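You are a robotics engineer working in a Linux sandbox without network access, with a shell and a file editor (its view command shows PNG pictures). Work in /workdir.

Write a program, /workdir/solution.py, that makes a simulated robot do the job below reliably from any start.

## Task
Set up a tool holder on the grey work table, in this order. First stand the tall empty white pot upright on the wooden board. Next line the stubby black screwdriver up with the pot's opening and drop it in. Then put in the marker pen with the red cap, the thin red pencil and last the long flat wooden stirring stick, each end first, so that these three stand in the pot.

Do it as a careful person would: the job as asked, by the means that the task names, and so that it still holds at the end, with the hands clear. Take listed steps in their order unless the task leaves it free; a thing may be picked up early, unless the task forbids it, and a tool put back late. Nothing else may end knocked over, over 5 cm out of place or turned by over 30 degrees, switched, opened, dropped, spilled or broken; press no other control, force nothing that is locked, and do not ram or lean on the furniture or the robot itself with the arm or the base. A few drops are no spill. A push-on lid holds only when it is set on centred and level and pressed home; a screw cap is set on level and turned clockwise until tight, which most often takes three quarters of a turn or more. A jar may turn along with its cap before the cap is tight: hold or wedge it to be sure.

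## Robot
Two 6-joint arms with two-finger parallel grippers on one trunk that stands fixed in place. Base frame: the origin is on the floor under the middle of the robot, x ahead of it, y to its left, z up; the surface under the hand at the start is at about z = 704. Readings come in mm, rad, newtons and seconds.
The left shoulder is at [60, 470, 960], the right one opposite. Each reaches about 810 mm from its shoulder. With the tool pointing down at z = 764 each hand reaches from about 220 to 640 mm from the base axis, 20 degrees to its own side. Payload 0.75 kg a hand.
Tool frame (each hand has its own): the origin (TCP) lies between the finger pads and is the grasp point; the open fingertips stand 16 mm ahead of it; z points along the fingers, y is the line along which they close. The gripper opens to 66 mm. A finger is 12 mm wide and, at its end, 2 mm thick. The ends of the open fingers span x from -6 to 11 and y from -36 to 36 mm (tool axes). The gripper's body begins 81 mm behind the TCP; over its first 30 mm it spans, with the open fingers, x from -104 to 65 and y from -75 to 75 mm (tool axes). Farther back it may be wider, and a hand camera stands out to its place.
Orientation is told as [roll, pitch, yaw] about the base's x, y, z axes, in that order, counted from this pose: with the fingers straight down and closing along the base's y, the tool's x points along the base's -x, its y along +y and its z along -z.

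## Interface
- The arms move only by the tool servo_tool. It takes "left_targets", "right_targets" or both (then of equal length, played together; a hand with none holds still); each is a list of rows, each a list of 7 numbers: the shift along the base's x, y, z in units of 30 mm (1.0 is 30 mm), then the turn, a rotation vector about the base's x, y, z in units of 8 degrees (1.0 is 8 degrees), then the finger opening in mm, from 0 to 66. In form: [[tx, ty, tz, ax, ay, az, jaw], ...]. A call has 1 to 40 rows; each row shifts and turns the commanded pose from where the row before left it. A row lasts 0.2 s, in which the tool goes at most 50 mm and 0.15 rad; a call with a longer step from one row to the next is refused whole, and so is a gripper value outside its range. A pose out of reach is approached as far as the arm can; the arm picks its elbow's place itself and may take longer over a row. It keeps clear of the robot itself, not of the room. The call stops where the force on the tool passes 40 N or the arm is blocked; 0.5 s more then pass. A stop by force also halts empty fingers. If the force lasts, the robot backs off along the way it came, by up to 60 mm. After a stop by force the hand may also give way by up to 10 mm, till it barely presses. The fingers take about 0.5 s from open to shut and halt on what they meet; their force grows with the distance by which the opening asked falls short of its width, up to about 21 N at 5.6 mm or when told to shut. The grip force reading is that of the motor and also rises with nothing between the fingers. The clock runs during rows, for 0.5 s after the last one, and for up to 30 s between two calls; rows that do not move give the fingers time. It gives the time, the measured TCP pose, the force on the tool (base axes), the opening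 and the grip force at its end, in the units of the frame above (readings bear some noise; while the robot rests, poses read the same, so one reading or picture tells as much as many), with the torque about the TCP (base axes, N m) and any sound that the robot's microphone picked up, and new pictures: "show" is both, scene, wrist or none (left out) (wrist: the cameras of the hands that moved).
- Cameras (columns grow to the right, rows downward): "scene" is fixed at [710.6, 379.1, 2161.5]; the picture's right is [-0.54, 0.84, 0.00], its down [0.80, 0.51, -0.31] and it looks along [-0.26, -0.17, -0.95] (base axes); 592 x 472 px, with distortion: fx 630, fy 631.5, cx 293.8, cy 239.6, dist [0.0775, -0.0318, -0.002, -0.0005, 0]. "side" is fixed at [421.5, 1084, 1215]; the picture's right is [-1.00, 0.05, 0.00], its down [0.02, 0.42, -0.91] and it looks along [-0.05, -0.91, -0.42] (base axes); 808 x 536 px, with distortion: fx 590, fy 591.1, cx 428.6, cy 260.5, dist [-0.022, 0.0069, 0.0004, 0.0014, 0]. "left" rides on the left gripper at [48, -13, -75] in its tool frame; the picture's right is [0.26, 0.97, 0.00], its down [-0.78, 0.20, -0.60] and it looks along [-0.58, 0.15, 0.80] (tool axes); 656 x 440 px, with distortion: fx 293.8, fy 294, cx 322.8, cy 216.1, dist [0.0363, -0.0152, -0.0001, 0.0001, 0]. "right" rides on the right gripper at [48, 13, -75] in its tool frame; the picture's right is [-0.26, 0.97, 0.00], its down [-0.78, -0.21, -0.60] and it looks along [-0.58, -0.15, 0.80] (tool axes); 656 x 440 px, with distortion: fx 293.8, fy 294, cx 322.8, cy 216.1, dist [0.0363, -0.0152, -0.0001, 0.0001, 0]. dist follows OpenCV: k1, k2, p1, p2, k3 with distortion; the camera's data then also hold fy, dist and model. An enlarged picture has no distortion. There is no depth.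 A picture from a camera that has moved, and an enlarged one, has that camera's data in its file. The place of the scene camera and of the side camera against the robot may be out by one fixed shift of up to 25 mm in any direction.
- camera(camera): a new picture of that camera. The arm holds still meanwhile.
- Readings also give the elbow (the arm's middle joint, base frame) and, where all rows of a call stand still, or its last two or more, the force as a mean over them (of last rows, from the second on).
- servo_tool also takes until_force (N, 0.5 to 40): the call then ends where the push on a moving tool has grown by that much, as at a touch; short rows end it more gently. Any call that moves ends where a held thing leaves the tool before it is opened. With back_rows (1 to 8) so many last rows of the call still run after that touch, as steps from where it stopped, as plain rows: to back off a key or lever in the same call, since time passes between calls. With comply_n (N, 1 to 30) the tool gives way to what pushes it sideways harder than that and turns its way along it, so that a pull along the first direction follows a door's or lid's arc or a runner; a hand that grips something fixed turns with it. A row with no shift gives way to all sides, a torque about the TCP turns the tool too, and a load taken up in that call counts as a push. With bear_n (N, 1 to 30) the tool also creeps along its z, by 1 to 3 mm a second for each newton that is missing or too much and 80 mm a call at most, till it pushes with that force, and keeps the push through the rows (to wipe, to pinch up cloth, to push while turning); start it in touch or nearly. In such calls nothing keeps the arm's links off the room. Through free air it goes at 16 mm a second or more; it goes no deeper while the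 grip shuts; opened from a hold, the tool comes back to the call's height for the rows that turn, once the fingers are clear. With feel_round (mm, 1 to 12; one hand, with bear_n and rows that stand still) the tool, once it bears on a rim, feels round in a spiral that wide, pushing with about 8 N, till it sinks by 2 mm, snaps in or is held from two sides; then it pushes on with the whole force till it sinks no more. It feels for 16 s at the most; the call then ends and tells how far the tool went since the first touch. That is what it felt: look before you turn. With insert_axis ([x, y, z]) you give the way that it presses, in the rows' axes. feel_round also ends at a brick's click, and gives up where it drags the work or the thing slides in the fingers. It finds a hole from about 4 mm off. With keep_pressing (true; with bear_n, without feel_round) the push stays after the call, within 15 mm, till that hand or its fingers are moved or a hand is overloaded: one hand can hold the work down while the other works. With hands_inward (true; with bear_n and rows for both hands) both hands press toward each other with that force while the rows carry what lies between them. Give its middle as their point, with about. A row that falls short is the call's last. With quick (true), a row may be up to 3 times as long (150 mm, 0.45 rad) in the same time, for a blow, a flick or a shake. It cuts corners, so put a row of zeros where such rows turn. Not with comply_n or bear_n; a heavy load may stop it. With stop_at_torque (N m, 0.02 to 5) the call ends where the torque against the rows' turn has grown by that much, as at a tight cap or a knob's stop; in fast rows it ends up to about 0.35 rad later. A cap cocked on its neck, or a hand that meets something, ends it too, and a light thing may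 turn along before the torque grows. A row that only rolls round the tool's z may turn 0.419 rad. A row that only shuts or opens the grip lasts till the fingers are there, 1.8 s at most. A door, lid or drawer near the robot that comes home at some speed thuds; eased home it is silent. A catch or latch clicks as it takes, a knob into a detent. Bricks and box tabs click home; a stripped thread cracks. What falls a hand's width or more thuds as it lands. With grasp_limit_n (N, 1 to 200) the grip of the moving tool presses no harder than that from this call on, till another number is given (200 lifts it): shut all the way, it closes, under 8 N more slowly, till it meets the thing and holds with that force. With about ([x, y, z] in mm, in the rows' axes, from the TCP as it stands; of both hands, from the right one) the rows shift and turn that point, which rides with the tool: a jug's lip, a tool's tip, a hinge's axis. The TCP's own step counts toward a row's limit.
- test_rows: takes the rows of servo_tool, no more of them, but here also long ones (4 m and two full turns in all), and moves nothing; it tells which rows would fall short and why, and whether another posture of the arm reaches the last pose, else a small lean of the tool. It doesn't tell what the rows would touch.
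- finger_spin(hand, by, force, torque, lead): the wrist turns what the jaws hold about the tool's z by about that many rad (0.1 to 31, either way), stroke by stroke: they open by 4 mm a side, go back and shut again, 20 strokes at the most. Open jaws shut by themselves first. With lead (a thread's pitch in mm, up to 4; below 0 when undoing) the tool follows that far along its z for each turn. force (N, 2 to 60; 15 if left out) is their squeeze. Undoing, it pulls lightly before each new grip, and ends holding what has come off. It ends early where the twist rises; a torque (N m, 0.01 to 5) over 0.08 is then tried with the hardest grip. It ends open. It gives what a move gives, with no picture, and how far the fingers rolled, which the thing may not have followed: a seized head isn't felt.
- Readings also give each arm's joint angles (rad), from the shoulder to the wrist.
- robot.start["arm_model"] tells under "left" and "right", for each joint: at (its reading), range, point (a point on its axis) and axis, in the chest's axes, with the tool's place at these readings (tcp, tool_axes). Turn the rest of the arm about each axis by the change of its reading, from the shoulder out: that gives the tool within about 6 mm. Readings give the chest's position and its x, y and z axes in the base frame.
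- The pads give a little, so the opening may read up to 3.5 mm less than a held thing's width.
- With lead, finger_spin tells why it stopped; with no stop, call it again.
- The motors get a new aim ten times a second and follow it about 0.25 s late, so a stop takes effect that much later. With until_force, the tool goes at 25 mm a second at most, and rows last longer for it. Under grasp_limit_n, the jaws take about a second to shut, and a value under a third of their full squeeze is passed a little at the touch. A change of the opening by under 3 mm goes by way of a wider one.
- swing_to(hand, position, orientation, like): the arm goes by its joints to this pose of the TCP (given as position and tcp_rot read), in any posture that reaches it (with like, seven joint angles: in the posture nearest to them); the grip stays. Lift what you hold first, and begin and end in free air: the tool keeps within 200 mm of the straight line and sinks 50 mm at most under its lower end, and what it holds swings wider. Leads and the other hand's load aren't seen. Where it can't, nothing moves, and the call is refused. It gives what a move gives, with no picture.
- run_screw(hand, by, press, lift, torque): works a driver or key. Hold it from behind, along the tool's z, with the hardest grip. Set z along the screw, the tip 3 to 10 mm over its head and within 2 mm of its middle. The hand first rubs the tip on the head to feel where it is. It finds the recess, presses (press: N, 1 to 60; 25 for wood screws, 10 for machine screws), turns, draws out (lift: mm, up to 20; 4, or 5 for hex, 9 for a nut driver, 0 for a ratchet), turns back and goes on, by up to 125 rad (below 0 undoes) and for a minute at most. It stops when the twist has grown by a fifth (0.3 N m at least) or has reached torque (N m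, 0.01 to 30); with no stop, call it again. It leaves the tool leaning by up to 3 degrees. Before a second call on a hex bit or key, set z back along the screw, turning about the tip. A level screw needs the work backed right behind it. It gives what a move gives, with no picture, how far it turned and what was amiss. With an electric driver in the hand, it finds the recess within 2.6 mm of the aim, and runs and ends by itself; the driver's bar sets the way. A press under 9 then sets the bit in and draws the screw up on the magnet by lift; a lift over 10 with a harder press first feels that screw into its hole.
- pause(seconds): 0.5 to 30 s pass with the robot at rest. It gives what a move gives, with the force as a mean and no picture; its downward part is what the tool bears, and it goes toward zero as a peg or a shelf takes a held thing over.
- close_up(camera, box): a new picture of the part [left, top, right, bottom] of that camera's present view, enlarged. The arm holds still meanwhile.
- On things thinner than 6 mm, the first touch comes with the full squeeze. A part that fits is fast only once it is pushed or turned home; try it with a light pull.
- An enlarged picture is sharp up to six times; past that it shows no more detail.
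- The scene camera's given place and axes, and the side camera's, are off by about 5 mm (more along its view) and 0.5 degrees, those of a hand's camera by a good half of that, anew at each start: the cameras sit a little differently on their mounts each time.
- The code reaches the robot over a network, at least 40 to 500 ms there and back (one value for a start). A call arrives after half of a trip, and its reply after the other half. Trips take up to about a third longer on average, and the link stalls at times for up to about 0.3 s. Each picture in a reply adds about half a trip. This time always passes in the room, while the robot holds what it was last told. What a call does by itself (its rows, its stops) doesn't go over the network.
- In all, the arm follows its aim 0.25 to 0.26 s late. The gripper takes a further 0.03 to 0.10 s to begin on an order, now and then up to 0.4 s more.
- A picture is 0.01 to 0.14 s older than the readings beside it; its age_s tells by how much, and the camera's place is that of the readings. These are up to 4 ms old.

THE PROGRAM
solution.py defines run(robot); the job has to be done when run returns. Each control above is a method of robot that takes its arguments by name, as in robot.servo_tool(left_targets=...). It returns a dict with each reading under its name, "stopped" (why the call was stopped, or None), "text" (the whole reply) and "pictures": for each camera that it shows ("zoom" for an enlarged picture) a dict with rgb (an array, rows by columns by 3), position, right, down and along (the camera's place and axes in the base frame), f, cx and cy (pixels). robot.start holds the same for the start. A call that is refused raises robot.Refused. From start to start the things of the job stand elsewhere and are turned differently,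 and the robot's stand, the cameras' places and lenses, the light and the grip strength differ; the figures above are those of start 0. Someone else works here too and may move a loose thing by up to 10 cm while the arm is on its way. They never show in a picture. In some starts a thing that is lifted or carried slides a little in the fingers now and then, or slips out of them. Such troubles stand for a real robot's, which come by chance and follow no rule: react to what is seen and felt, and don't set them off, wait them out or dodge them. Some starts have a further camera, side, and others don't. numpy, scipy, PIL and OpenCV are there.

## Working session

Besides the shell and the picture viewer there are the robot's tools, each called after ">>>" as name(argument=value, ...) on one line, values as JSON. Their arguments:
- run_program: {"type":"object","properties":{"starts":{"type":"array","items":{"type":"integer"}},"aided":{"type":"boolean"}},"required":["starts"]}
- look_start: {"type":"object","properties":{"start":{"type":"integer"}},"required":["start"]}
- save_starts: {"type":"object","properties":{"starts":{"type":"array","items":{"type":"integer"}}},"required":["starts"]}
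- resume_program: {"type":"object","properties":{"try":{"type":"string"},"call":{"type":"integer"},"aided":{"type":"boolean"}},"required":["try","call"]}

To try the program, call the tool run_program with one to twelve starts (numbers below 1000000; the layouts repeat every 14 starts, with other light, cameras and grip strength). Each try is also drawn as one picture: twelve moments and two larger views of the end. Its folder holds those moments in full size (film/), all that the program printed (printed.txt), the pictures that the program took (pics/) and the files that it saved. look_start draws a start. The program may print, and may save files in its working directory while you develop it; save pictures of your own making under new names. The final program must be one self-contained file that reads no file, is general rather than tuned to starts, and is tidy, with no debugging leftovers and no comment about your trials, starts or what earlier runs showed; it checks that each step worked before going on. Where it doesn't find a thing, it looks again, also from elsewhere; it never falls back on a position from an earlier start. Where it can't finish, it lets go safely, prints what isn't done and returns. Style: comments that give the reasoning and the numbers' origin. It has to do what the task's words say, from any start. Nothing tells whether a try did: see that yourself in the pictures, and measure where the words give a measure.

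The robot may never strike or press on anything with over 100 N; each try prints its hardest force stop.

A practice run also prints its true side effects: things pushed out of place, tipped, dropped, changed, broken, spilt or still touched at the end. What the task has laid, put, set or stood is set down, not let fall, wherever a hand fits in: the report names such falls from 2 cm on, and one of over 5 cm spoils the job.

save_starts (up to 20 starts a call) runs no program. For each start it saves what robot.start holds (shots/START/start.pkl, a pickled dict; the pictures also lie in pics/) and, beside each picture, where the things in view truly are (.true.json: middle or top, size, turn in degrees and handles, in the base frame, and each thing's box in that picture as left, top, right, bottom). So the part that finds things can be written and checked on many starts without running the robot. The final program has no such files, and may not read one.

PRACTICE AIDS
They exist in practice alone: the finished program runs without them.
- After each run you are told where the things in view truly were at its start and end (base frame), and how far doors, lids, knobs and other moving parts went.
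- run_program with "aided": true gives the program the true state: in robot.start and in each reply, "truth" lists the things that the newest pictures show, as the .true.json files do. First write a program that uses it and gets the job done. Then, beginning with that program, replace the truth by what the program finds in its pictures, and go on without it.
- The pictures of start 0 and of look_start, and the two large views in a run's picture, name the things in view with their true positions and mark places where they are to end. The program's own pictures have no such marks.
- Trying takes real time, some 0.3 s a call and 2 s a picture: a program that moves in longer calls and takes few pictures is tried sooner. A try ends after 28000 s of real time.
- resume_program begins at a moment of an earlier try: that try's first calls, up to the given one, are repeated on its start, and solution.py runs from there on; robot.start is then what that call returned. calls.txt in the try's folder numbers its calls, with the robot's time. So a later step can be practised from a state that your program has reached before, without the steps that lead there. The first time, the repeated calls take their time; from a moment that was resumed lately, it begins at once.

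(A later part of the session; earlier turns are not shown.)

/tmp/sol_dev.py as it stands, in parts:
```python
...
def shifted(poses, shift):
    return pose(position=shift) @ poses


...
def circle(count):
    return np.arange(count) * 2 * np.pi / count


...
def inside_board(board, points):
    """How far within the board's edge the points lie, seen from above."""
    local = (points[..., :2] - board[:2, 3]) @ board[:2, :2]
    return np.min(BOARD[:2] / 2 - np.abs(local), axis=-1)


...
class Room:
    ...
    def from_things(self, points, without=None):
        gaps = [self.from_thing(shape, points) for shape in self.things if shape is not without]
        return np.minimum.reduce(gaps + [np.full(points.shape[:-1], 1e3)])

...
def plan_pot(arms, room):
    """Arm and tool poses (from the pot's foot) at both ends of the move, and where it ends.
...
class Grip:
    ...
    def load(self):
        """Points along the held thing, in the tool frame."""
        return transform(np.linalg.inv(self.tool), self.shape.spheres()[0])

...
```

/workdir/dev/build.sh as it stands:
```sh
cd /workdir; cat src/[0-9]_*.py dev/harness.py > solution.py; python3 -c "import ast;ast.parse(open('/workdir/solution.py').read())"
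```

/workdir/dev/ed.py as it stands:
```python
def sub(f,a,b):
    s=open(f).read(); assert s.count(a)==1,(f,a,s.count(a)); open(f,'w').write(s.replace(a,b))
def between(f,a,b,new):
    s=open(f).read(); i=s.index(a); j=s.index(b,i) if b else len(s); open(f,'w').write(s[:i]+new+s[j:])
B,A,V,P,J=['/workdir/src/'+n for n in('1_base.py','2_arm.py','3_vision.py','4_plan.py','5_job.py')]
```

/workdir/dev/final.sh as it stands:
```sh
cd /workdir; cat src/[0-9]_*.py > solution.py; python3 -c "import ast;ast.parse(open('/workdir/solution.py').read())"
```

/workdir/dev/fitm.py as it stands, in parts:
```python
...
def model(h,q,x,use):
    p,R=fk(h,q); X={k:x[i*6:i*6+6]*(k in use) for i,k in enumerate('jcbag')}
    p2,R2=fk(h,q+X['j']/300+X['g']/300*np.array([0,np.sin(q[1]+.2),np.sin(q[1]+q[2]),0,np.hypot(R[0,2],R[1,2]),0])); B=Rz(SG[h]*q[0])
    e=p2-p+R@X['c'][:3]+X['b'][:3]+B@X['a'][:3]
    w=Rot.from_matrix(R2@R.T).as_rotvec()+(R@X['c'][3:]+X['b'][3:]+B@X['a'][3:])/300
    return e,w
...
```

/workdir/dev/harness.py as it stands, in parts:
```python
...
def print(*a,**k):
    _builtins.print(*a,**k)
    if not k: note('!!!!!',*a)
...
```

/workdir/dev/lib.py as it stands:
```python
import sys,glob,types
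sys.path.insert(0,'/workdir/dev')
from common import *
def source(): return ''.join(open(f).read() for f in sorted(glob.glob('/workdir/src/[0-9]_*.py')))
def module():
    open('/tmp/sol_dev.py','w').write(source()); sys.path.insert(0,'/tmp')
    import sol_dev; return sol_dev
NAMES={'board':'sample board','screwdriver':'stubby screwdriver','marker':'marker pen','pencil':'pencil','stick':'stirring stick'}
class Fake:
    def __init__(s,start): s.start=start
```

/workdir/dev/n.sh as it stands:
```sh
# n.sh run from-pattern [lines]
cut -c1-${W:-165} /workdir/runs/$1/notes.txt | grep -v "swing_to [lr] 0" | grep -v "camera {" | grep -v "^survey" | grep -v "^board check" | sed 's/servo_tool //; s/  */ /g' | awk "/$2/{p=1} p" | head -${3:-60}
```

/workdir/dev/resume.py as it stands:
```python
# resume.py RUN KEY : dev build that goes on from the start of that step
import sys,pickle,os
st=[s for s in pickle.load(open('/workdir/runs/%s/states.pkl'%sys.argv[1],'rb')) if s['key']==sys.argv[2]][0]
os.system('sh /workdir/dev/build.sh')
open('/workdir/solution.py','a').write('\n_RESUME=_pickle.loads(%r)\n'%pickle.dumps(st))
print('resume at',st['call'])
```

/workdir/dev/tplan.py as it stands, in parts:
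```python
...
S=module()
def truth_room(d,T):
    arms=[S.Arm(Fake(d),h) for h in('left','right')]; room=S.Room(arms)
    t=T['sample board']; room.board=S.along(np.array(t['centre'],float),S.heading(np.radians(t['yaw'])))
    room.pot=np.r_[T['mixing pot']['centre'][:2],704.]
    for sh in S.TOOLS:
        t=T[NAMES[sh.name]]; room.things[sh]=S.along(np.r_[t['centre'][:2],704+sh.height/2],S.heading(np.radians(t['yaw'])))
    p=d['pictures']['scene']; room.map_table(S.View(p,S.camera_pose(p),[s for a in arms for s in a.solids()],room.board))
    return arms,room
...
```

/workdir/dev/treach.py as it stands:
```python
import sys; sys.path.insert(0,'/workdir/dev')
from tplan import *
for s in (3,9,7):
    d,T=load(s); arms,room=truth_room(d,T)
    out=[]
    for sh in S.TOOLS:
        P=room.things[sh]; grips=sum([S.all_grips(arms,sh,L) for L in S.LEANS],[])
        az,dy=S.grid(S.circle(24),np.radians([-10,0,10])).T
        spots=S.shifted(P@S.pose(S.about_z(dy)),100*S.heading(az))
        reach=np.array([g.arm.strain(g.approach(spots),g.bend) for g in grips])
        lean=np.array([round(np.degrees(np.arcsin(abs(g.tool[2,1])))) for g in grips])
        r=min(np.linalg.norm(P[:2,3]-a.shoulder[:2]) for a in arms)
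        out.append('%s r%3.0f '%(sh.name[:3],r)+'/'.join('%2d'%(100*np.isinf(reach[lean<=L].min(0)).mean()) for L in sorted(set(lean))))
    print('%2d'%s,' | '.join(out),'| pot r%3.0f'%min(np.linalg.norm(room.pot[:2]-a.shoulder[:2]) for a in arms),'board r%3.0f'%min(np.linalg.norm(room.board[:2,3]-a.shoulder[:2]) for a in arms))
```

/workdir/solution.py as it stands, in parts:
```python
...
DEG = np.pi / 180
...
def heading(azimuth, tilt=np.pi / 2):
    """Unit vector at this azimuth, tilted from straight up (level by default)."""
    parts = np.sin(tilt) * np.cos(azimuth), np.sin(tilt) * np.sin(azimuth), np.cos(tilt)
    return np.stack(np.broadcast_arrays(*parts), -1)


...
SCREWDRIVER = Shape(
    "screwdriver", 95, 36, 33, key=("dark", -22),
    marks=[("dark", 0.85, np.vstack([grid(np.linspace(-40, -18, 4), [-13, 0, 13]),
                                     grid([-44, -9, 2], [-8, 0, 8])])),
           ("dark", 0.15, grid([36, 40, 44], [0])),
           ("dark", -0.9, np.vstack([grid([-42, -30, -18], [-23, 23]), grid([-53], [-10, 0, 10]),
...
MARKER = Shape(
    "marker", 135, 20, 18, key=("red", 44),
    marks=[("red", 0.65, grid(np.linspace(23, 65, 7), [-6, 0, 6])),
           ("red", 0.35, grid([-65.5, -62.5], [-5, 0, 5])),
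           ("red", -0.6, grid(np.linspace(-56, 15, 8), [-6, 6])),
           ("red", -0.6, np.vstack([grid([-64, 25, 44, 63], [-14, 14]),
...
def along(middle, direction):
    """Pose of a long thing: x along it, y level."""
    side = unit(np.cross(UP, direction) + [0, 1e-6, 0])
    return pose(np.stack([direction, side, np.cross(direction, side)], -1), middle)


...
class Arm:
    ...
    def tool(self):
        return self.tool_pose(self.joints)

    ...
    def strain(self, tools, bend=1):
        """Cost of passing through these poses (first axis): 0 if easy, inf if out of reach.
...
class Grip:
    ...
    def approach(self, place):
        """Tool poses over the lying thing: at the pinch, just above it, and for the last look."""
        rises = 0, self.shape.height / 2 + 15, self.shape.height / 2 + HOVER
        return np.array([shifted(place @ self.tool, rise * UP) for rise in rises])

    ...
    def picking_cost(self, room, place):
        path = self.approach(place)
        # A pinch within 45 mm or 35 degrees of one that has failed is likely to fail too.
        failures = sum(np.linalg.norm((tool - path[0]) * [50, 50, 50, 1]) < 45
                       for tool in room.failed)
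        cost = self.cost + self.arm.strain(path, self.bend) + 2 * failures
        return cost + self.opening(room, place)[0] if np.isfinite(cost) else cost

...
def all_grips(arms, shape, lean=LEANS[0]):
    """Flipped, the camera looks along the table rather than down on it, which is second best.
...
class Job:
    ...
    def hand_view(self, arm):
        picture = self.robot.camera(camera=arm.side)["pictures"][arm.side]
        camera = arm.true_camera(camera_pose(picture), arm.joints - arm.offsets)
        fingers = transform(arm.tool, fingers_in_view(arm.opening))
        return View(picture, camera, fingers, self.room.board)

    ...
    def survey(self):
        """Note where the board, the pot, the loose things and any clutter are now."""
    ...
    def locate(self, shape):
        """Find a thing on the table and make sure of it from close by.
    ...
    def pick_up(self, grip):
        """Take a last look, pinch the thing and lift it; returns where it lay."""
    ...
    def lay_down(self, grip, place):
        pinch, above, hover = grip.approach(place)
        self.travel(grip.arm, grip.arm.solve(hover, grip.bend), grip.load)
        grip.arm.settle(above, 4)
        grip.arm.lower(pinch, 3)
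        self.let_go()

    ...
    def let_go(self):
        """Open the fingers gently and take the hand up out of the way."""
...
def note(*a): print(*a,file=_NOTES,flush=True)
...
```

```bash
cd /workdir; cat > /tmp/e2.py <<'E'
import sys; sys.path.insert(0,'/workdir/dev')
from ed import *
between(A,'''        # The margin covers''','''        self.offsets, self.camera_error =''','''        # The margin covers the offsets and the sag. With a nearly straight elbow (third joint)
        # the arm cannot follow tool rows and its force reading runs wild. How far the upper arm
        # dips (second joint) bounds the reach on the table, so it gets only half the margin.
        self.limits = np.delete(model["range"], 2, axis=0) + [0.15, -0.15]
        self.limits[2, 0] = 0.68
        self.limits[1, 1] += 0.075

''')
E
python3 /tmp/e2.py; python3 dev/treach.py
python3 dev/resume.py 045_start121 marker
cat >> solution.py <<'E'
_cg=Job.choose_grip; _n=[0]
def _choose(s,shape):
    if shape is not MARKER: raise SystemExit
    if _n[0]==0:
        _n[0]=1; room=s.room
        for lean,xy in ((21,(615,-190)),(27,(633,-160)),(27,(644,-198)),(33,(650,-150)),(33,(650,-150))):
            try:
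                s.survey(); s.locate(shape); here=room.things[shape]; spot=along(np.r_[xy,713.],heading(-56*DEG))
                gs=[g for g in all_grips(s.arms,shape,lean) if abs(g.tool[2,1])>0.1]
                cs=[g.picking_cost(room,here)-g.cost+g.arm.strain(g.approach(spot),g.bend) for g in gs]
                note('EXP',lean,xy,min(cs))
                if np.isinf(min(cs)): continue
                g=gs[int(np.argmin(cs))]; s.pick_up(g); s.hand_view(g.arm); s.lay_down(g,spot)
            except s.troubles as e: note('EXP fail',e); s.let_go()
        s.survey()
    return _cg(s,shape)
Job.choose_grip=_choose
E
```

```text
 3 scr r409  0/ 0/ 0/ 0/ 0 | mar r597 29/11/ 4/ 0/ 0 | pen r430  0/ 0/ 0/ 0/ 0 | sti r378  0/ 0/ 0/ 0/ 0 | pot r429 board r557
 9 scr r290  0/ 0/ 0/ 0/ 0 | mar r566 43/26/18/ 1/ 0 | pen r406  0/ 0/ 0/ 0/ 0 | sti r367  0/ 0/ 0/ 0/ 0 | pot r475 board r596
 7 scr r420  0/ 0/ 0/ 0/ 0 | mar r554  0/ 0/ 0/ 0/ 0 | pen r498  0/ 0/ 0/ 0/ 0 | sti r300  0/ 0/ 0/ 0/ 0 | pot r381 board r440
resume at 142
```

```bash
cd /workdir; sed -i '/if shape is not MARKER: raise SystemExit/d' solution.py; cat >> solution.py <<'E'
_pi=Job.put_in
Job.put_in=lambda s,shape: _pi(s,shape) if shape in (SCREWDRIVER,MARKER) else None
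E
tail -22 solution.py | cut -c1-200 > /tmp/exp_tail.py
```

```text
(no output)
```

>>> resume_program(try="045_start121", call=142, aided=true)

```text
start 121: the program ran to its end; ended at 638 s after 356 calls; force stops 0; side effects: none; picture: runs/046_start121/film.png
truly, at the start (base frame, mm): mixing pot middle [460.0, 213.0, 769.0], turned -131.0 degrees; sample board middle [442.0, -13.0, 710.0], turned 4.0 degrees; stubby screwdriver middle [335.0, -377.0, 720.0], turned -41.0 degrees; marker pen middle [554.0, -194.0, 713.0], turned -62.0 degrees; pencil middle [365.0, -202.0, 708.0], turned -49.0 degrees; stirring stick middle [411.0, 364.0, 708.0], turned -8.0 degrees
truly, at the end (base frame, mm): mixing pot middle [441.0, -31.0, 781.0], turned -140.0 degrees; sample board middle [442.0, -13.0, 710.0], turned 4.0 degrees; stubby screwdriver middle [444.0, -35.0, 738.0], turned 118.0 degrees; marker pen middle [467.0, -5.0, 787.0], turned -134.0 degrees; pencil middle [365.0, -202.0, 708.0], turned -49.0 degrees; stirring stick middle [411.0, 364.0, 708.0], turned -8.0 degrees
truly, parts that move: lifter lever turns from 48 (shut) to 0 (open) degrees: 48 at the start, 48 to 48 on the way, 48 at the end
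Setback while putting in the marker: stopped in row 1 (right hand): the held thing left the tool; the commanded pose is now the measured one
```

```bash
cd /workdir; ls -l --time-style=full-iso runs/045_start121/notes.txt runs/045_start135/notes.txt runs/046_start121/notes.txt /tmp/e1.py; grep -E "^EXP|^touch|^HELD|^lay_down|^locate|^PLAN|^REGRIP|!!!!|low look|OUTOF" runs/046_start121/notes.txt | cut -c1-170; W=150 sh dev/n.sh 046_start121 "^PLAN" 75
```

```text
-rw-r--r-- 1 agent agent  1975 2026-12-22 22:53:07.109592366 +0000 /tmp/e1.py
-rw-r--r-- 1 agent agent 43412 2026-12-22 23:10:38.596854418 +0000 runs/045_start121/notes.txt
-rw-r--r-- 1 agent agent 46797 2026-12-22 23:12:01.320858373 +0000 runs/045_start135/notes.txt
-rw-r--r-- 1 agent agent 45728 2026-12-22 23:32:30.526089636 +0000 runs/046_start121/notes.txt
locate marker 0.9730734070762992 [ 546.74 -197.65  713.  ] [ 0.46 -0.89  0.  ]
locate marker 0.9999999701976776 [ 548.81 -195.9   713.  ] [ 0.46 -0.89  0.  ]
EXP 21 (615, -190) 0.6019783661875449
low look marker 0.6499999761581421 [3.2  0.33 0.  ]
touch 10.842218554300189
touch 7.181283311180323
HELD marker pen middle off (tool axes) [-2.04  1.07  7.86] tilt 4 expected 0 z [752.0, 774.0]
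lay_down 6.677333903248837
locate marker 0.9738130839541554 [ 610.15 -193.44  713.  ] [ 0.46 -0.89  0.  ]
locate marker 0.9997159595077392 [ 612.35 -191.52  713.  ] [ 0.47 -0.88  0.  ]
EXP 27 (633, -160) 0.6329977084884668
low look marker 0.7570255994796753 [3.02 3.18 0.  ]
touch 14.207981799344907
touch 9.512294799295319
HELD marker pen middle off (tool axes) [-0.8   0.42 10.05] tilt 19 expected 0 z [745.0, 771.0]
lay_down 10.910904940409978
locate marker 0.979924647603184 [ 628.65 -165.3   713.  ] [ 0.56 -0.83  0.  ]
locate marker 0.9995039984933101 [ 629.8  -163.89  713.  ] [ 0.56 -0.83  0.  ]
EXP 27 (644, -198) 0.6907847612919668
low look marker 0.7946704998612404 [ 2.63 -0.2   0.  ]
touch 14.059347658385718
touch 9.377985900753174
HELD marker pen middle off (tool axes) [-0.27  1.01  9.52] tilt 2 expected 0 z [746.0, 766.0]
lay_down 9.536595317208821
locate marker 0.9794683915097266 [ 638.49 -202.22  713.  ] [ 0.6 -0.8  0. ]
locate marker 0.9994644014514051 [ 640.16 -201.21  713.  ] [ 0.6 -0.8  0. ]
EXP 33 (650, -150) 1.6873819662823213
low look marker 0.7167788445949554 [ 7.56 -0.1  -0.  ]
touch 16.50530687360026
touch 12.629578050387067
HELD marker pen middle off (tool axes) [ 2.23 -1.07 12.37] tilt 1 expected 0 z [746.0, 766.0]
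lay_down 10.446476943827406
locate marker 0.9716206584125757 [ 646.79 -154.08  713.  ] [ 0.58 -0.81  0.  ]
locate marker 0.9999347191842389 [ 648.15 -153.32  713.  ] [ 0.57 -0.82  0.  ]
EXP 33 (650, -150) 1.5367379437823887
low look marker 0.7878647372126579 [1.67 0.53 0.  ]
touch 16.74056257175357
touch 11.401855276688138
HELD marker pen middle off (tool axes) [-0.56  0.77 11.73] tilt 1 expected 0 z [743.0, 762.0]
lay_down 9.066280255621223
locate marker 0.9741340326145291 [ 645.04 -156.23  713.  ] [ 0.57 -0.82  0.  ]
locate marker 0.9997991604177514 [ 645.98 -155.46  713.  ] [ 0.57 -0.82  0.  ]
PLAN marker none
REGRIP? inf 
REGRIP? inf 
REGRIP? 3.0833874803336205 [ 613.98 -187.46  713.  ] [1. 0. 0.]
low look marker 0.7990470975637436 [1.89 0.11 0.  ]
touch 13.793258439316105
touch 9.516518281683148
lay_down 6.9924533359543375
locate marker 0.9912733312230557 [ 607.1  -191.05  713.  ] [ 1.   -0.02  0.  ]
locate marker 0.9999999701976776 [ 608.59 -190.7   713.  ] [ 1.   -0.03  0.  ]
PLAN marker right cost 1.52 end 1 slant 45 lean -0 goal [460.64  -7.36 788.01] [-0.13 -0.13 -0.98]
low look marker 0.9225561916828156 [ 3.02  0.86 -0.  ]
touch 0.1601929980757859
!!!!! Setback while putting in the marker: stopped in row 1 (right hand): the held thing left the tool; the commanded pose is now the measured one
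locate marker 0.9937290414818563 [ 601.98 -195.13  713.  ] [ 1.   -0.03  0.  ]
locate marker 0.9999999701976776 [ 603.42 -194.12  713.  ] [ 1.   -0.03  0.  ]
PLAN marker right cost 1.48 end 1 slant 45 lean -0 goal [460.64  -7.36 788.01] [-0.13 -0.13 -0.98]
low look marker 0.9226190149784088 [ 2.9   0.68 -0.  ]
touch 0.5545171324039302
HELD marker pen middle off (tool axes) [ 2.8  -2.11  8.44] tilt 80 expected 79 z [866.0, 1003.0]
PLAN marker none
REGRIP? inf 
REGRIP? inf 
REGRIP? 3.0833874803336205 [ 613.98 -187.46 713. ] [1. 0. 0.]
 #230 r 1 t480.9 [ 614. -116. 769.] [ 0.59 1.03 0.96 -0.12 0.67 1.64] F [-8. -6. 4.] P3.0 w 65.8 
 #231 r 1 t481.9 [ 616. -114. 774.] [ 0.59 1.03 0.94 -0.11 0.67 1.63] F [-21. -14. 2.] P1.3 w 65.8 
low look marker 0.7990470975637436 [1.89 0.11 0. ]
 #233 r 3 t483.5 [ 616. -114. 749.] [ 0.59 1.07 0.94 -0.12 0.62 1.65] F [-19. -14. 6.] P4.3 w 45.6 
 #234 r 1 t484.4 [ 619. -115. 745.] [ 0.59 1.08 0.94 -0.14 0.61 1.68] F [-21. -14. 6.] P4.0 w 45.6 
 #235 r 2 t485.5 [ 618. -114. 735.] [ 0.59 1.1 0.93 -0.13 0.59 1.67] F [-23. -15. 6.] P2.9 w 45.6 
 #236 r 2 t486.6 [ 618. -113. 735.] [ 0.59 1.1 0.93 -0.13 0.59 1.67] F [-7. -5. 8.] P5.8 w 45.7 
 #237 r 1 t487.5 [ 618. -113. 735.] [ 0.59 1.1 0.93 -0.13 0.59 1.67] F [-5. -3. 4.] P2.8 w 45.6 
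touch 13.793258439316105
 #238 r 2 t488.8 [ 618. -113. 734.] [ 0.59 1.11 0.93 -0.13 0.59 1.67] F [4. 2. 2.] P1.9 w 27.8 
 #239 r 1 t489.9 [ 617. -114. 731.] [ 0.59 1.11 0.93 -0.13 0.59 1.67] F [-22. -14. 6.] P3.0 w 28.0 
 #240 r 1 t490.8 [ 619. -113. 731.] [ 0.59 1.12 0.92 -0.13 0.59 1.67] F [-25. -16. 9.] P5.6 w 28.0 
 #241 r 1 t491.7 [ 619. -112. 731.] [ 0.59 1.12 0.92 -0.13 0.59 1.67] F [1. 0. 9.] P7.5 w 28.1 
 #242 r 1 t492.6 [ 619. -112. 730.] [ 0.59 1.12 0.92 -0.14 0.59 1.67] F [ 6. 4. 10.] P9.4 w 28.4 
 #243 r 1 t493.5 [ 619. -112. 730.] [ 0.59 1.12 0.92 -0.14 0.59 1.67] F [ 4. 2. 13.] P11.8 w 28.3 
 #244 r 1 t494.4 [ 619. -112. 730.] [ 0.59 1.12 0.92 -0.14 0.58 1.67] F [10. 8. 13.] P11.9 w 27.7 
 #245 r 1 t495.3 [ 619. -112. 730.] [ 0.59 1.12 0.93 -0.14 0.57 1.67] F [14. 9. 15.] P14.3 w 27.7 
 #246 r 2 t496.4 [ 617. -114. 730.] [ 0.59 1.11 0.94 -0.13 0.57 1.67] F [24. 15. 0.] P2.4 w 26.0 
touch 9.516518281683148
 #247 r 2 t497.7 [ 613. -115. 728.] [ 0.59 1.1 0.95 -0.13 0.59 1.66] F [-2. -2. 4.] P3.1 w 15.5 
 #248 r 7 t499.8 [ 608. -119. 746.] [ 0.59 1.06 0.95 -0.12 0.67 1.65] F [ 15. 10. -10.] P-7.5 w 15.5 
 #249 r 5 t501.4 [ 618. -114. 774.] [ 0.59 1.03 0.92 -0.13 0.69 1.65] F [-5. -3. -8.] P-7.0 w 15.5 
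 #253 r 3 t506.7 [ 570. -195. 740.] [ 0.36 0.94 1.25 0.59 0.76 -0.01] F [-18. -6. 6.] P4.4 w 15.4 
 #254 r 1 t507.6 [ 574. -194. 741.] [ 0.36 0.94 1.25 0.59 0.74 -0.01] F [-13. -5. 6.] P4.1 w 15.4 
 #255 r 2 t508.7 [ 576. -194. 733.] [ 0.36 0.96 1.23 0.6 0.73 -0.02] F [-15. -7. 7.] P5.3 w 15.4 
 #256 r 2 t509.8 [ 576. -193. 726.] [ 0.36 0.98 1.22 0.6 0.73 -0.03] F [-17. -8. 7.] P4.3 w 15.4 
 #257 r 1 t510.8 [ 577. -193. 725.] [ 0.36 0.98 1.22 0.6 0.72 -0.03] F [-9. -4. 6.] P4.9 w 15.4 
 #258 r 1 t511.6 [ 578. -192. 725.] [ 0.36 0.98 1.22 0.61 0.72 -0.04] F [-2. -1. 5.] P4.5 w 15.4 
 #259 r 1 t512.6 [ 578. -192. 725.] [ 0.36 0.98 1.22 0.62 0.72 -0.04] F [12. 4. 5.] P6.1 w 15.4 
 #260 r 1 t513.5 [ 577. -192. 725.] [ 0.36 0.98 1.22 0.61 0.72 -0.02] F [15. 5. 5.] P6.5 w 15.4 
 #261 r 1 t514.4 [ 576. -192. 725.] [ 0.36 0.98 1.23 0.61 0.72 -0.03] F [22. 8. 3.] P5.4 w 15.4 
 #262 r 1 t515.3 [ 575. -193. 725.] [ 0.36 0.98 1.23 0.61 0.72 -0.04] F [12. 5. 8.] P8.2 w 15.4 
 #263 r 2 t516.4 [ 570. -195. 725.] [ 0.36 0.97 1.24 0.6 0.74 -0.04] F [18. 6. -1.] P0.8 w 15.4 
lay_down 6.9924533359543375
 #264 r 4 t517.9 [ 567. -192. 727.] [ 0.37 0.96 1.24 0.59 0.75 -0.02] F [19. 9. 2.] P3.6 w 26.3 
 #265 r 8 t520.2 [ 560. -197. 792.] [0.37 0.82 1.26 0.51 0.88 0.09] F [17. 6. -8.] P-8.4 w 27.6 
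 #266 r 2 t521.5 [ 560. -198. 792.] [0.37 0.82 1.27 0.5 0.89 0.09] F [ 7. 2. -8.] P-7.4 w 65.6 
locate marker 0.9912733312230557 [ 607.1 -191.05 713. ] [ 1. -0.02 0. ]
locate marker 0.9999999701976776 [ 608.59 -190.7 713. ] [ 1. -0.03 0. ]
PLAN marker right cost 1.52 end 1 slant 45 lean -0 goal [460.64 -7.36 788.01] [-0.13 -0.13 -0.98]
 #277 r 3 t538.4 [ 546. -180. 770.] [ 0.69 0.75 1.65 -1.39 0.44 -1.24] F [ 7. 6. -10.] P-7.3 w 65.6 
low look marker 0.9225561916828156 [ 3.02 0.86 -0. ]
 #279 r 3 t540.1 [ 548. -176. 760.] [ 0.69 0.79 1.65 -1.54 0.42 -1.08] F [-8. -5. 7.] P4.6 w 45.8 
 #280 r 2 t541.2 [ 544. -181. 739.] [ 0.68 0.83 1.65 -1.56 0.42 -1.06] F [-9. -5. 7.] P4.0 w 45.8 
 #281 r 2 t542.3 [ 545. -181. 728.] [ 0.68 0.85 1.63 -1.55 0.42 -1.07] F [-12. -8. 9.] P4.8 w 45.8 
 #282 r 2 t543.4 [ 545. -181. 723.] [ 0.68 0.87 1.62 -1.57 0.42 -1.06] F [-11. -8. 9.] P5.0 w 45.8 
 #283 r 1 t544.3 [ 546. -180. 721.] [ 0.68 0.88 1.62 -1.61 0.42 -1. ] F [-4. -4. 7.] P4.9 w 45.8 
 #284 r 1 t545.2 [ 546. -180. 717.] [ 0.68 0.89 1.62 -1.62 0.42 -1. ] F [-3. -3. 7.] P4.6 w 45.8 
 #285 r 1 t546.1 [ 544. -182. 714.] [ 0.68 0.89 1.62 -1.61 0.42 -1.01] F [-9. -7. 9.] P5.2 w 45.8 
 #286 r 1 t547.1 [ 545. -181. 714.] [ 0.68 0.9 1.62 -1.62 0.42 -0.99] F [-12. -10. 14.] P8.8 w 45.2 
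 #287 r 1 t548.0 [ 545. -181. 714.] [ 0.68 0.9 1.62 -1.62 0.43 -0.99] F [-1. -3. 1.] P0.5 w 45.6 
touch 0.1601929980757859
 #288 r 2 t549.2 [ 544. -179. 714.] [ 0.69 0.9 1.61 -1.6 0.42 -1.01] F [-3. -1. 2.] P1.4 w 15.5 
 #289 r 8 t551.5 [ 543. -183. 754.] [ 0.68 0.78 1.65 -1.38 0.42 -1.26] F [ 11. 9. -12.] P-8.5 w 0.0 
 #290 r 3 t552.4 [ 544. -183. 756.] [ 0.68 0.78 1.65 -1.39 0.42 -1.25] F [2. 1. 1.] P1.3 w 0.0 stopped in row 1 (right hand): the held
!!!!! Setback while putting in the marker: stopped in row 1 (right hand): the held thing left the tool; the commanded pose is now the measured one
 #291 r 4 t554.1 [ 543. -183. 755.] [ 0.68 0.78 1.65 -1.39 0.42 -1.26] F [2. 2. 2.] P1.5 w 11.8 
 #292 r 8 t556.4 [ 541. -183. 828.] [ 0.68 0.61 1.66 -1.01 0.49 -1.68] F [ 0. 0. -9.] P-7.2 w 11.8 
 #293 r 2 t558.0 [ 541. -184. 828.] [ 0.68 0.61 1.66 -1. 0.49 -1.68] F [ 2. 0. -8.] P-6.4 w 66.1 
===== marker
STATE 1 marker call 293
locate marker 0.9937290414818563 [ 601.98 -195.13 713. ] [ 1. -0.03 0. ]
locate marker 0.9999999701976776 [ 603.42 -194.12 713. ] [ 1. -0.03 0. ]
PLAN marker right cost 1.48 end 1 slant 45 lean -0 goal [460.64 -7.36 788.01] [-0.13 -0.13 -0.98]
 #304 r 3 t574.4 [ 540. -183. 770.] [ 0.69 0.74 1.69 -1.43 0.44 -1.19] F [ 14. 11. -10.] P-6.7 w 66.1 
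low look marker 0.9226190149784088 [ 2.9 0.68 -0. ]
 #306 r 3 t576.0 [ 542. -180. 756.] [ 0.69 0.78 1.69 -1.59 0.41 -1.03] F [-8. -5. 7.] P4.4 w 46.0 
 #307 r 2 t577.2 [ 540. -183. 738.] [ 0.68 0.82 1.67 -1.56 0.41 -1.07] F [-10. -8. 8.] P4.9 w 46.0 
 #308 r 2 t578.3 [ 540. -184. 729.] [ 0.68 0.84 1.67 -1.62 0.42 -1. ] F [-8. -6. 8.] P5.2 w 46.0 
 #309 r 2 t579.4 [ 539. -185. 724.] [ 0.68 0.85 1.66 -1.61 0.42 -1.01] F [-12. -9. 8.] P4.3 w 46.0 
 #310 r 1 t580.3 [ 540. -185. 720.] [ 0.68 0.87 1.66 -1.65 0.42 -0.96] F [-8. -7. 8.] P4.7 w 46.0 
```

```bash
cd /workdir; sh dev/final.sh; python3 dev/lint.py; for r in runs/041_* runs/042_* runs/043_* runs/045_* runs/046_*; do echo $r $(stat -c %y $r/solution.py | cut -c12-19) $(ls -tr --time-style=full-iso -l $r/pics | sed -n '2p;$p' | awk '{print substr($7,1,8)}') $(stat -c %y $r/film.png | cut -c12-19) $(ls $r/pics/*.png | wc -l); done; uptime; ps aux --sort=-%cpu | head -5
```

```text
unused global run
unused function run
runs/041_start104 21:43:54 00:00:00 00:00:00 00:00:00 52
runs/041_start105 21:41:31 00:00:00 00:00:00 00:00:00 50
runs/041_start106 21:44:02 00:00:00 00:00:00 00:00:00 56
runs/041_start107 21:42:50 00:00:00 00:00:00 00:00:00 56
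runs/041_start108 21:41:31 00:00:00 00:00:00 00:00:00 44
runs/041_start109 21:44:02 00:00:00 00:00:00 00:00:00 47
runs/041_start110 21:41:31 00:00:00 00:00:00 00:00:00 62
runs/041_start111 21:44:01 00:00:00 00:00:00 00:00:00 50
runs/041_start112 21:42:50 00:00:00 00:00:00 00:00:00 47
runs/041_start113 21:42:51 00:00:00 00:00:00 00:00:00 44
runs/041_start118 21:41:32 00:00:00 00:00:00 00:00:00 47
runs/041_start119 21:42:44 00:00:00 00:00:00 00:00:00 47
runs/042_start107 22:06:56 00:00:00 00:00:00 00:00:00 53
runs/043_start107 22:24:51 00:00:00 00:00:00 00:00:00 50
runs/043_start114 22:27:43 00:00:00 00:00:00 00:00:00 57
runs/043_start115 22:26:18 00:00:00 00:00:00 00:00:00 54
runs/043_start116 22:24:51 00:00:00 00:00:00 00:00:00 50
runs/043_start117 22:26:25 00:00:00 00:00:00 00:00:00 52
runs/043_start120 22:24:51 00:00:00 00:00:00 00:00:00 53
runs/043_start121 22:27:57 00:00:00 00:00:00 00:00:00 46
runs/043_start122 22:24:51 00:00:00 00:00:00 00:00:00 52
runs/043_start123 22:26:26 00:00:00 00:00:00 00:00:00 47
runs/043_start124 22:27:43 00:00:00 00:00:00 00:00:00 49
runs/043_start125 22:27:35 00:00:00 00:00:00 00:00:00 47
runs/043_start135 22:26:21 00:00:00 00:00:00 00:00:00 46
runs/045_start121 22:54:10 00:00:00 00:00:00 00:00:00 47
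runs/045_start135 22:54:07 00:00:00 00:00:00 00:00:00 50
runs/046_start121 23:14:20 00:00:00 00:00:00 00:00:00 35
 23:33:29 up 10:56,  0 users,  load average: 0.00, 0.02, 0.06
USER       PID %CPU %MEM    VSZ   RSS TTY      STAT START   TIME COMMAND
agent    10856  2.9  0.0   5656  2900 ?        S    23:33   0:00 bash /dev/fd/3
root         1  0.4  0.3  67272 14504 ?        S<Ll 12:37   2:55 /process_api --firecracker-init --addr 0.0.0.0:2024 --max-ws-buffer-size 32768 --block-local-connections --log-vsock-port 5002 --control-vsock-port 5001 --listen-vsock-port 2024 --tcp-readiness-only --auth-required
root      7151  0.4  0.0      0     0 ?        I    18:25   1:17 [kdamond.0]
```

```bash
cd /workdir; cat > dev/tpot.py <<'E'
import sys; sys.path.insert(0,'/workdir/dev')
from tplan import *
for s in map(int,sys.argv[1:]):
    d,T=load(s); arms,room=truth_room(d,T); p0=room.pot.copy(); b0=room.board.copy(); out=''
    for az in S.circle(8):
        room.pot=p0+100*S.heading(az)
        if room.from_things(room.pot[None]+[0,0,8])[0]<55 or S.inside_board(b0,room.pot)>-52: out+='-'; continue
        try: S.plan_pot(arms,room); out+='.'
        except S.Setback: out+='X'
    out+=' '; room.pot=p0
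    for az in S.circle(8):
        room.board=S.shifted(b0,100*S.heading(az))
        try: S.plan_pot(arms,room); out+='.'
        except S.Setback: out+='X'
    out+=' '; room.board=b0; tg=S.plan_pot(arms,room)[3]
    for az in S.circle(8):
        room.pot=tg+100*S.heading(az)
        try: S.plan_pot(arms,room); out+='.'
        except S.Setback: out+='X'
    print(s,out,p0[:2],b0[:2,3],flush=True)
E
export OMP_NUM_THREADS=1; (timeout 200 python3 dev/tpot.py 0 1 2 3 4 5 6 > /tmp/a.txt &  timeout 200 python3 dev/tpot.py 7 8 9 10 11 12 13 > /tmp/b.txt; wait); cat /tmp/a.txt /tmp/b.txt
```

```text
0 ........ ........ ........ [526. 339.] [458.  29.]
1 .-....-. ........ ........ [471. 279.] [389.  36.]
2 .---.... ........ ........ [365. 486.] [381. 100.]
3 ..-..... ........ ........ [403. 213.] [415. -41.]
4 .--...-. ........ ........ [333. 179.] [381. -52.]
5 ..-..... ........ ........ [431. 372.] [465.  92.]
6 ......-. ........ ........ [486.  91.] [ 407. -137.]
7 ..-..--. ........ ........ [418. 339.] [345. 134.]
8 .--...-- .......X X....... [427. 238.] [550.  37.]
9 .--...-. ........ ........ [460. 213.] [442. -13.]
10 ......-- ........ ........ [378. 102.] [ 388. -146.]
11 ..-..... ........ ........ [386. 234.] [384. -40.]
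12 .....--. ........ ........ [424. 144.] [462. -81.]
13 ..-..--- ........ ........ [375. 244.] [400.  47.]
```

```bash
cd /workdir; ls runs/043_start116/pics/*.png | tail -26 | xargs -n1 basename | tr '\n' ' '; echo; ls runs/043_start124/pics/*.png | tail -18 | xargs -n1 basename | tr '\n' ' '; echo; tail -5 runs/043_start116/calls.txt | cut -c1-250; cat dev/mont.py
```

```text
117_scene.png 120_right.png 124_right.png 145_zoom.png 169_right.png 174_scene.png 178_right.png 186_right.png 206_zoom.png 231_right.png 235_scene.png 239_right.png 243_right.png 262_zoom.png 281_right.png 286_scene.png 289_left.png 294_left.png 315_zoom.png 351_scene.png 354_right.png 358_right.png 365_left.png 370_left.png 389_zoom.png 415_right.png 
176_right.png 195_zoom.png 217_right.png 222_scene.png 225_right.png 229_right.png 254_zoom.png 280_right.png 284_scene.png 287_right.png 291_right.png 309_zoom.png 331_right.png 335_scene.png 338_left.png 341_left.png 360_zoom.png 390_right.png 
370 483.6 s swing_to
371 485.1 s swing_to
372 485.2 s camera
373 488.5 s swing_to
374 489.9 s swing_to
import sys,cv2,numpy as np
def mont(files,out,cols=3,w=640,h=480,labels=None):
    ims=[]
    for i,f in enumerate(files):
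        im=cv2.imread(f) if isinstance(f,str) else f
        if im is None: im=np.zeros((h,w,3),np.uint8)
        s=min(w/im.shape[1],h/im.shape[0])
        im=cv2.resize(im,None,fx=s,fy=s,interpolation=cv2.INTER_AREA if s<1 else cv2.INTER_CUBIC)
        c=np.zeros((h,w,3),np.uint8); c[:min(h,im.shape[0]),:min(w,im.shape[1])]=im[:h,:w]
        lab=labels[i] if labels else (f[-40:] if isinstance(f,str) else str(i))
        cv2.putText(c,lab,(5,15),0,0.5,(0,255,255),1)
        ims.append(c)
    while len(ims)%cols: ims.append(np.zeros((h,w,3),np.uint8))
    cv2.imwrite(out,np.vstack([np.hstack(ims[i:i+cols]) for i in range(0,len(ims),cols)]))
if __name__=='__main__':
    mont(sys.argv[3:],sys.argv[1],int(sys.argv[2]))
```

```bash
cd /workdir/runs/043_start116/pics; python3 /workdir/dev/mont.py /tmp/m116.png 3 231_right.png 281_right.png 315_zoom.png 354_right.png 389_zoom.png 415_right.png ../../043_start124/pics/{331_right,360_zoom,390_right}.png
```

```text
(no output)
```

View /tmp/m116.png

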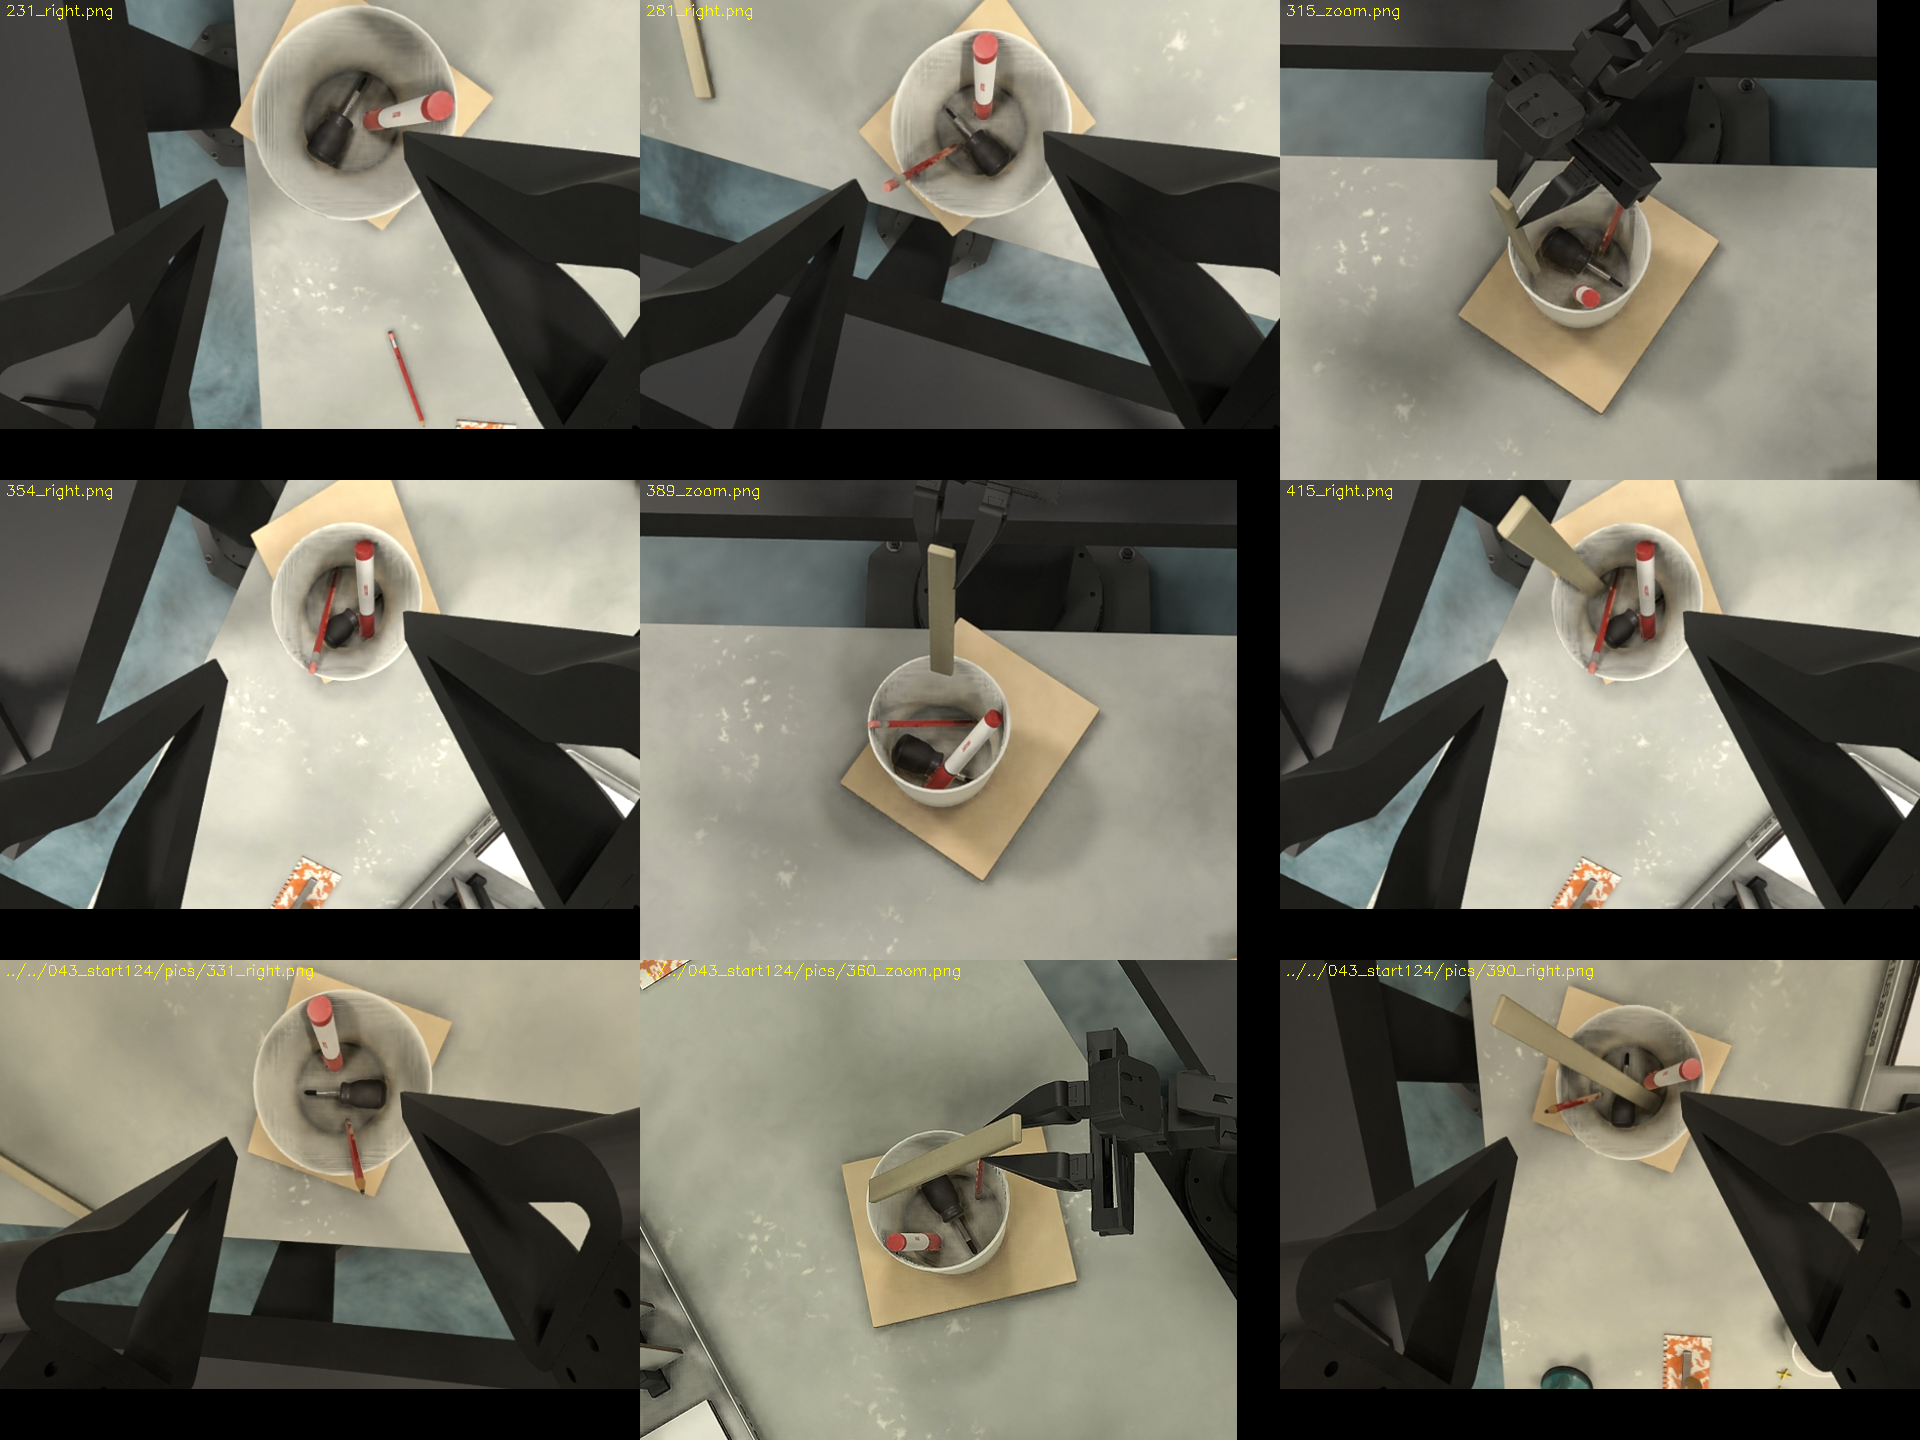

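```bash
cd /workdir; cat dev/theld.py; python3 - <<'E'
import glob,re,numpy as np,collections
D=collections.defaultdict(list)
for f in sorted(glob.glob('runs/0[1-4]*/notes.txt')):
    for l in open(f):
        m=re.match(r'HELD (.*) middle off \(tool axes\) \[(.*?)\] tilt (\S+) expected (\S+)',l)
        if m and m[3]!='None' and int(m[4])>40: D[m[1]].append((f.split('/')[1],np.array(m[2].split(),float),int(m[3])-int(m[4])))
for k,v in D.items():
    print(k,len(v)); o=np.array([x[1] for x in v]); print(' median',np.median(o,0),'tilt diffs',sorted(x[2] for x in v))
    print('  big',[(x[0],x[1].round().tolist(),x[2]) for x in v if np.linalg.norm(x[1])>13])
E
```

```text
import sys; sys.path.insert(0,'/workdir/dev')
from lib import *; import pickle,glob,re
S=module()
for name in ('marker','pencil','stick'):
  print(name)
  for f in sorted(sum((glob.glob('runs/%s_*/log.pkl'%r) for r in sys.argv[1:]),[])):
    log,V=pickle.load(open(f,'rb')); notes=open(f.replace('log.pkl','notes.txt')).read().splitlines()
    plan=None; last=None
    for l in notes:
        if l.startswith('PLAN '+name): plan=l
        m=re.match(r'\s+#(\d+) close_up',l)
        if m: call=int(m.group(1))
        if l.startswith('HELD') and name in l.replace('marker pen','marker'): last=(plan,call)
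    if not last: continue
    plan,call=last; nums=[np.array(x.split(),float) for x in re.findall(r'\[([^\]]*)\]',plan)]; d=nums[1]*np.sign(nums[1][2]); h=plan.split()[2]
    t=[t for t in log[call][2]['truth'] if name in t['name']][0]; sh={s.name:s for s in S.TOOLS}[name]
    r=log[call-1][2]; R=S.Rotation.from_euler('xyz',r[h+'_tcp_rot']).as_matrix()@S.about_y(np.pi)
    az=np.degrees(np.arctan2(d[1],d[0])); daz=(t['yaw']-az+90)%180-90
    roll=np.degrees(np.arcsin(abs(R[:2,1]@S.unit(d[:2]))))
    side=np.hypot(*d[:2])*np.tan(np.radians(daz)); tang=np.cross(S.UP,S.unit(d*[1,1,0]))
    end=[x for x in [v for v in V if any(name in q['name'] for q in v['truth'] or [])][-1]['truth'] if name in x['name']][0]
    print(f[5:16],' '.join(plan.split()[2:11]),'tilt %.0f roll %.0f daz %.0f side err %.1f deg (towards tool z %.2f)'%(np.degrees(np.arcsin(np.hypot(*d[:2]))),roll,daz,np.degrees(side),np.sign(side)*tang@R[:,2]),'end z',end['centre'][2])
stubby screwdriver 142
 median [ 1.36  0.2  -0.15] tilt diffs [-1, -1, -1, 0, 0, 0, 0, 0, 0, 0, 0, 0, 0, 0, 0, 0, 0, 0, 0, 0, 0, 0, 0, 1, 1, 1, 1, 1, 1, 1, 1, 1, 1, 1, 1, 1, 1, 1, 1, 1, 1, 2, 2, 2, 2, 2, 2, 2, 2, 2, 2, 2, 2, 2, 3, 3, 3, 3, 3, 3, 3, 3, 3, 3, 3, 3, 3, 3, 3, 3, 3, 3, 3, 3, 3, 3, 4, 4, 4, 4, 4, 4, 4, 4, 4, 5, 6, 6, 6, 6, 6, 6, 6, 6, 6, 6, 6, 6, 7, 7, 7, 7, 8, 8, 8, 8, 8, 8, 9, 9, 9, 9, 9, 9, 9, 10, 10, 10, 10, 10, 10, 10, 10, 10, 10, 10, 13, 14, 15, 15, 16, 16, 16, 20, 27, 27, 28, 28, 28, 40, 40, 41]
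  big [('016_start46', [14.0, -3.0, -5.0], 1), ('016_start46', [14.0, -3.0, -5.0], 1), ('016_start46', [14.0, -4.0, -5.0], 0), ('019_start60', [13.0, -3.0, -3.0], 2), ('019_start66', [-11.0, -2.0, 16.0], 0)]
marker pen 135
 median [0.09 1.6  1.58] tilt diffs [-3, -2, -2, -2, -2, -2, -2, -2, -2, -2, -1, -1, -1, -1, -1, -1, -1, -1, -1, -1, -1, -1, -1, -1, -1, -1, -1, -1, -1, -1, -1, -1, -1, -1, -1, -1, -1, -1, -1, -1, -1, 0, 0, 0, 0, 0, 0, 0, 0, 0, 0, 0, 0, 0, 0, 0, 0, 0, 0, 0, 0, 0, 0, 0, 0, 0, 0, 0, 0, 0, 0, 0, 0, 0, 0, 0, 0, 0, 0, 0, 0, 1, 1, 1, 1, 1, 1, 1, 1, 1, 1, 1, 1, 1, 1, 1, 1, 1, 1, 2, 2, 2, 2, 3, 3, 4, 4, 4, 4, 4, 4, 4, 4, 5, 5, 5, 5, 7, 7, 8, 8, 16, 16, 16, 16, 18, 18, 18, 20, 23, 23, 24, 24, 24, 25]
  big [('016_start46', [10.0, 4.0, 9.0], 0), ('016_start46', [10.0, 4.0, 8.0], 0), ('016_start46', [9.0, 5.0, 9.0], -1)]
pencil 131
 median [ 2.08 -0.05 -0.01] tilt diffs [-2, -2, -1, -1, -1, -1, -1, -1, -1, -1, -1, -1, -1, 0, 0, 0, 0, 0, 0, 0, 0, 0, 0, 0, 0, 0, 0, 0, 0, 0, 0, 0, 0, 0, 0, 1, 1, 1, 1, 1, 1, 1, 1, 1, 1, 1, 1, 1, 1, 1, 1, 1, 1, 1, 1, 2, 2, 2, 2, 2, 2, 2, 2, 2, 2, 3, 3, 3, 3, 3, 3, 3, 4, 4, 4, 4, 5, 5, 5, 5, 5, 6, 6, 6, 7, 8, 8, 9, 9, 10, 10, 12, 12, 12, 13, 13, 13, 13, 14, 15, 15, 15, 15, 15, 15, 15, 15, 16, 16, 16, 16, 16, 16, 17, 17, 17, 18, 18, 19, 19, 20, 20, 20, 21, 21, 21, 21, 21, 22, 22, 23]
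  big [('011_start0', [10.0, -2.0, 8.0], 2), ('011_start0', [10.0, -2.0, 8.0], 2), ('011_start0', [12.0, -3.0, 8.0], 1), ('018_start48', [7.0, -2.0, 21.0], 13)]
stirring stick 127
 median [1.87 0.9  0.41] tilt diffs [-1, -1, -1, -1, -1, -1, -1, -1, 0, 0, 0, 0, 0, 0, 0, 0, 0, 0, 0, 0, 0, 0, 0, 0, 0, 0, 0, 0, 0, 1, 1, 1, 1, 1, 1, 1, 1, 1, 1, 1, 1, 1, 1, 1, 1, 2, 2, 2, 2, 2, 2, 2, 2, 4, 4, 4, 4, 5, 5, 5, 6, 7, 7, 7, 8, 8, 8, 8, 9, 9, 9, 9, 9, 9, 9, 10, 10, 10, 10, 10, 10, 10, 12, 15, 15, 16, 16, 16, 16, 16, 16, 16, 16, 16, 16, 16, 16, 17, 17, 17, 17, 17, 17, 17, 17, 17, 17, 17, 17, 17, 18, 18, 18, 18, 18, 18, 18, 18, 19, 22, 23, 25, 25, 26, 29, 29, 31]
  big []
```

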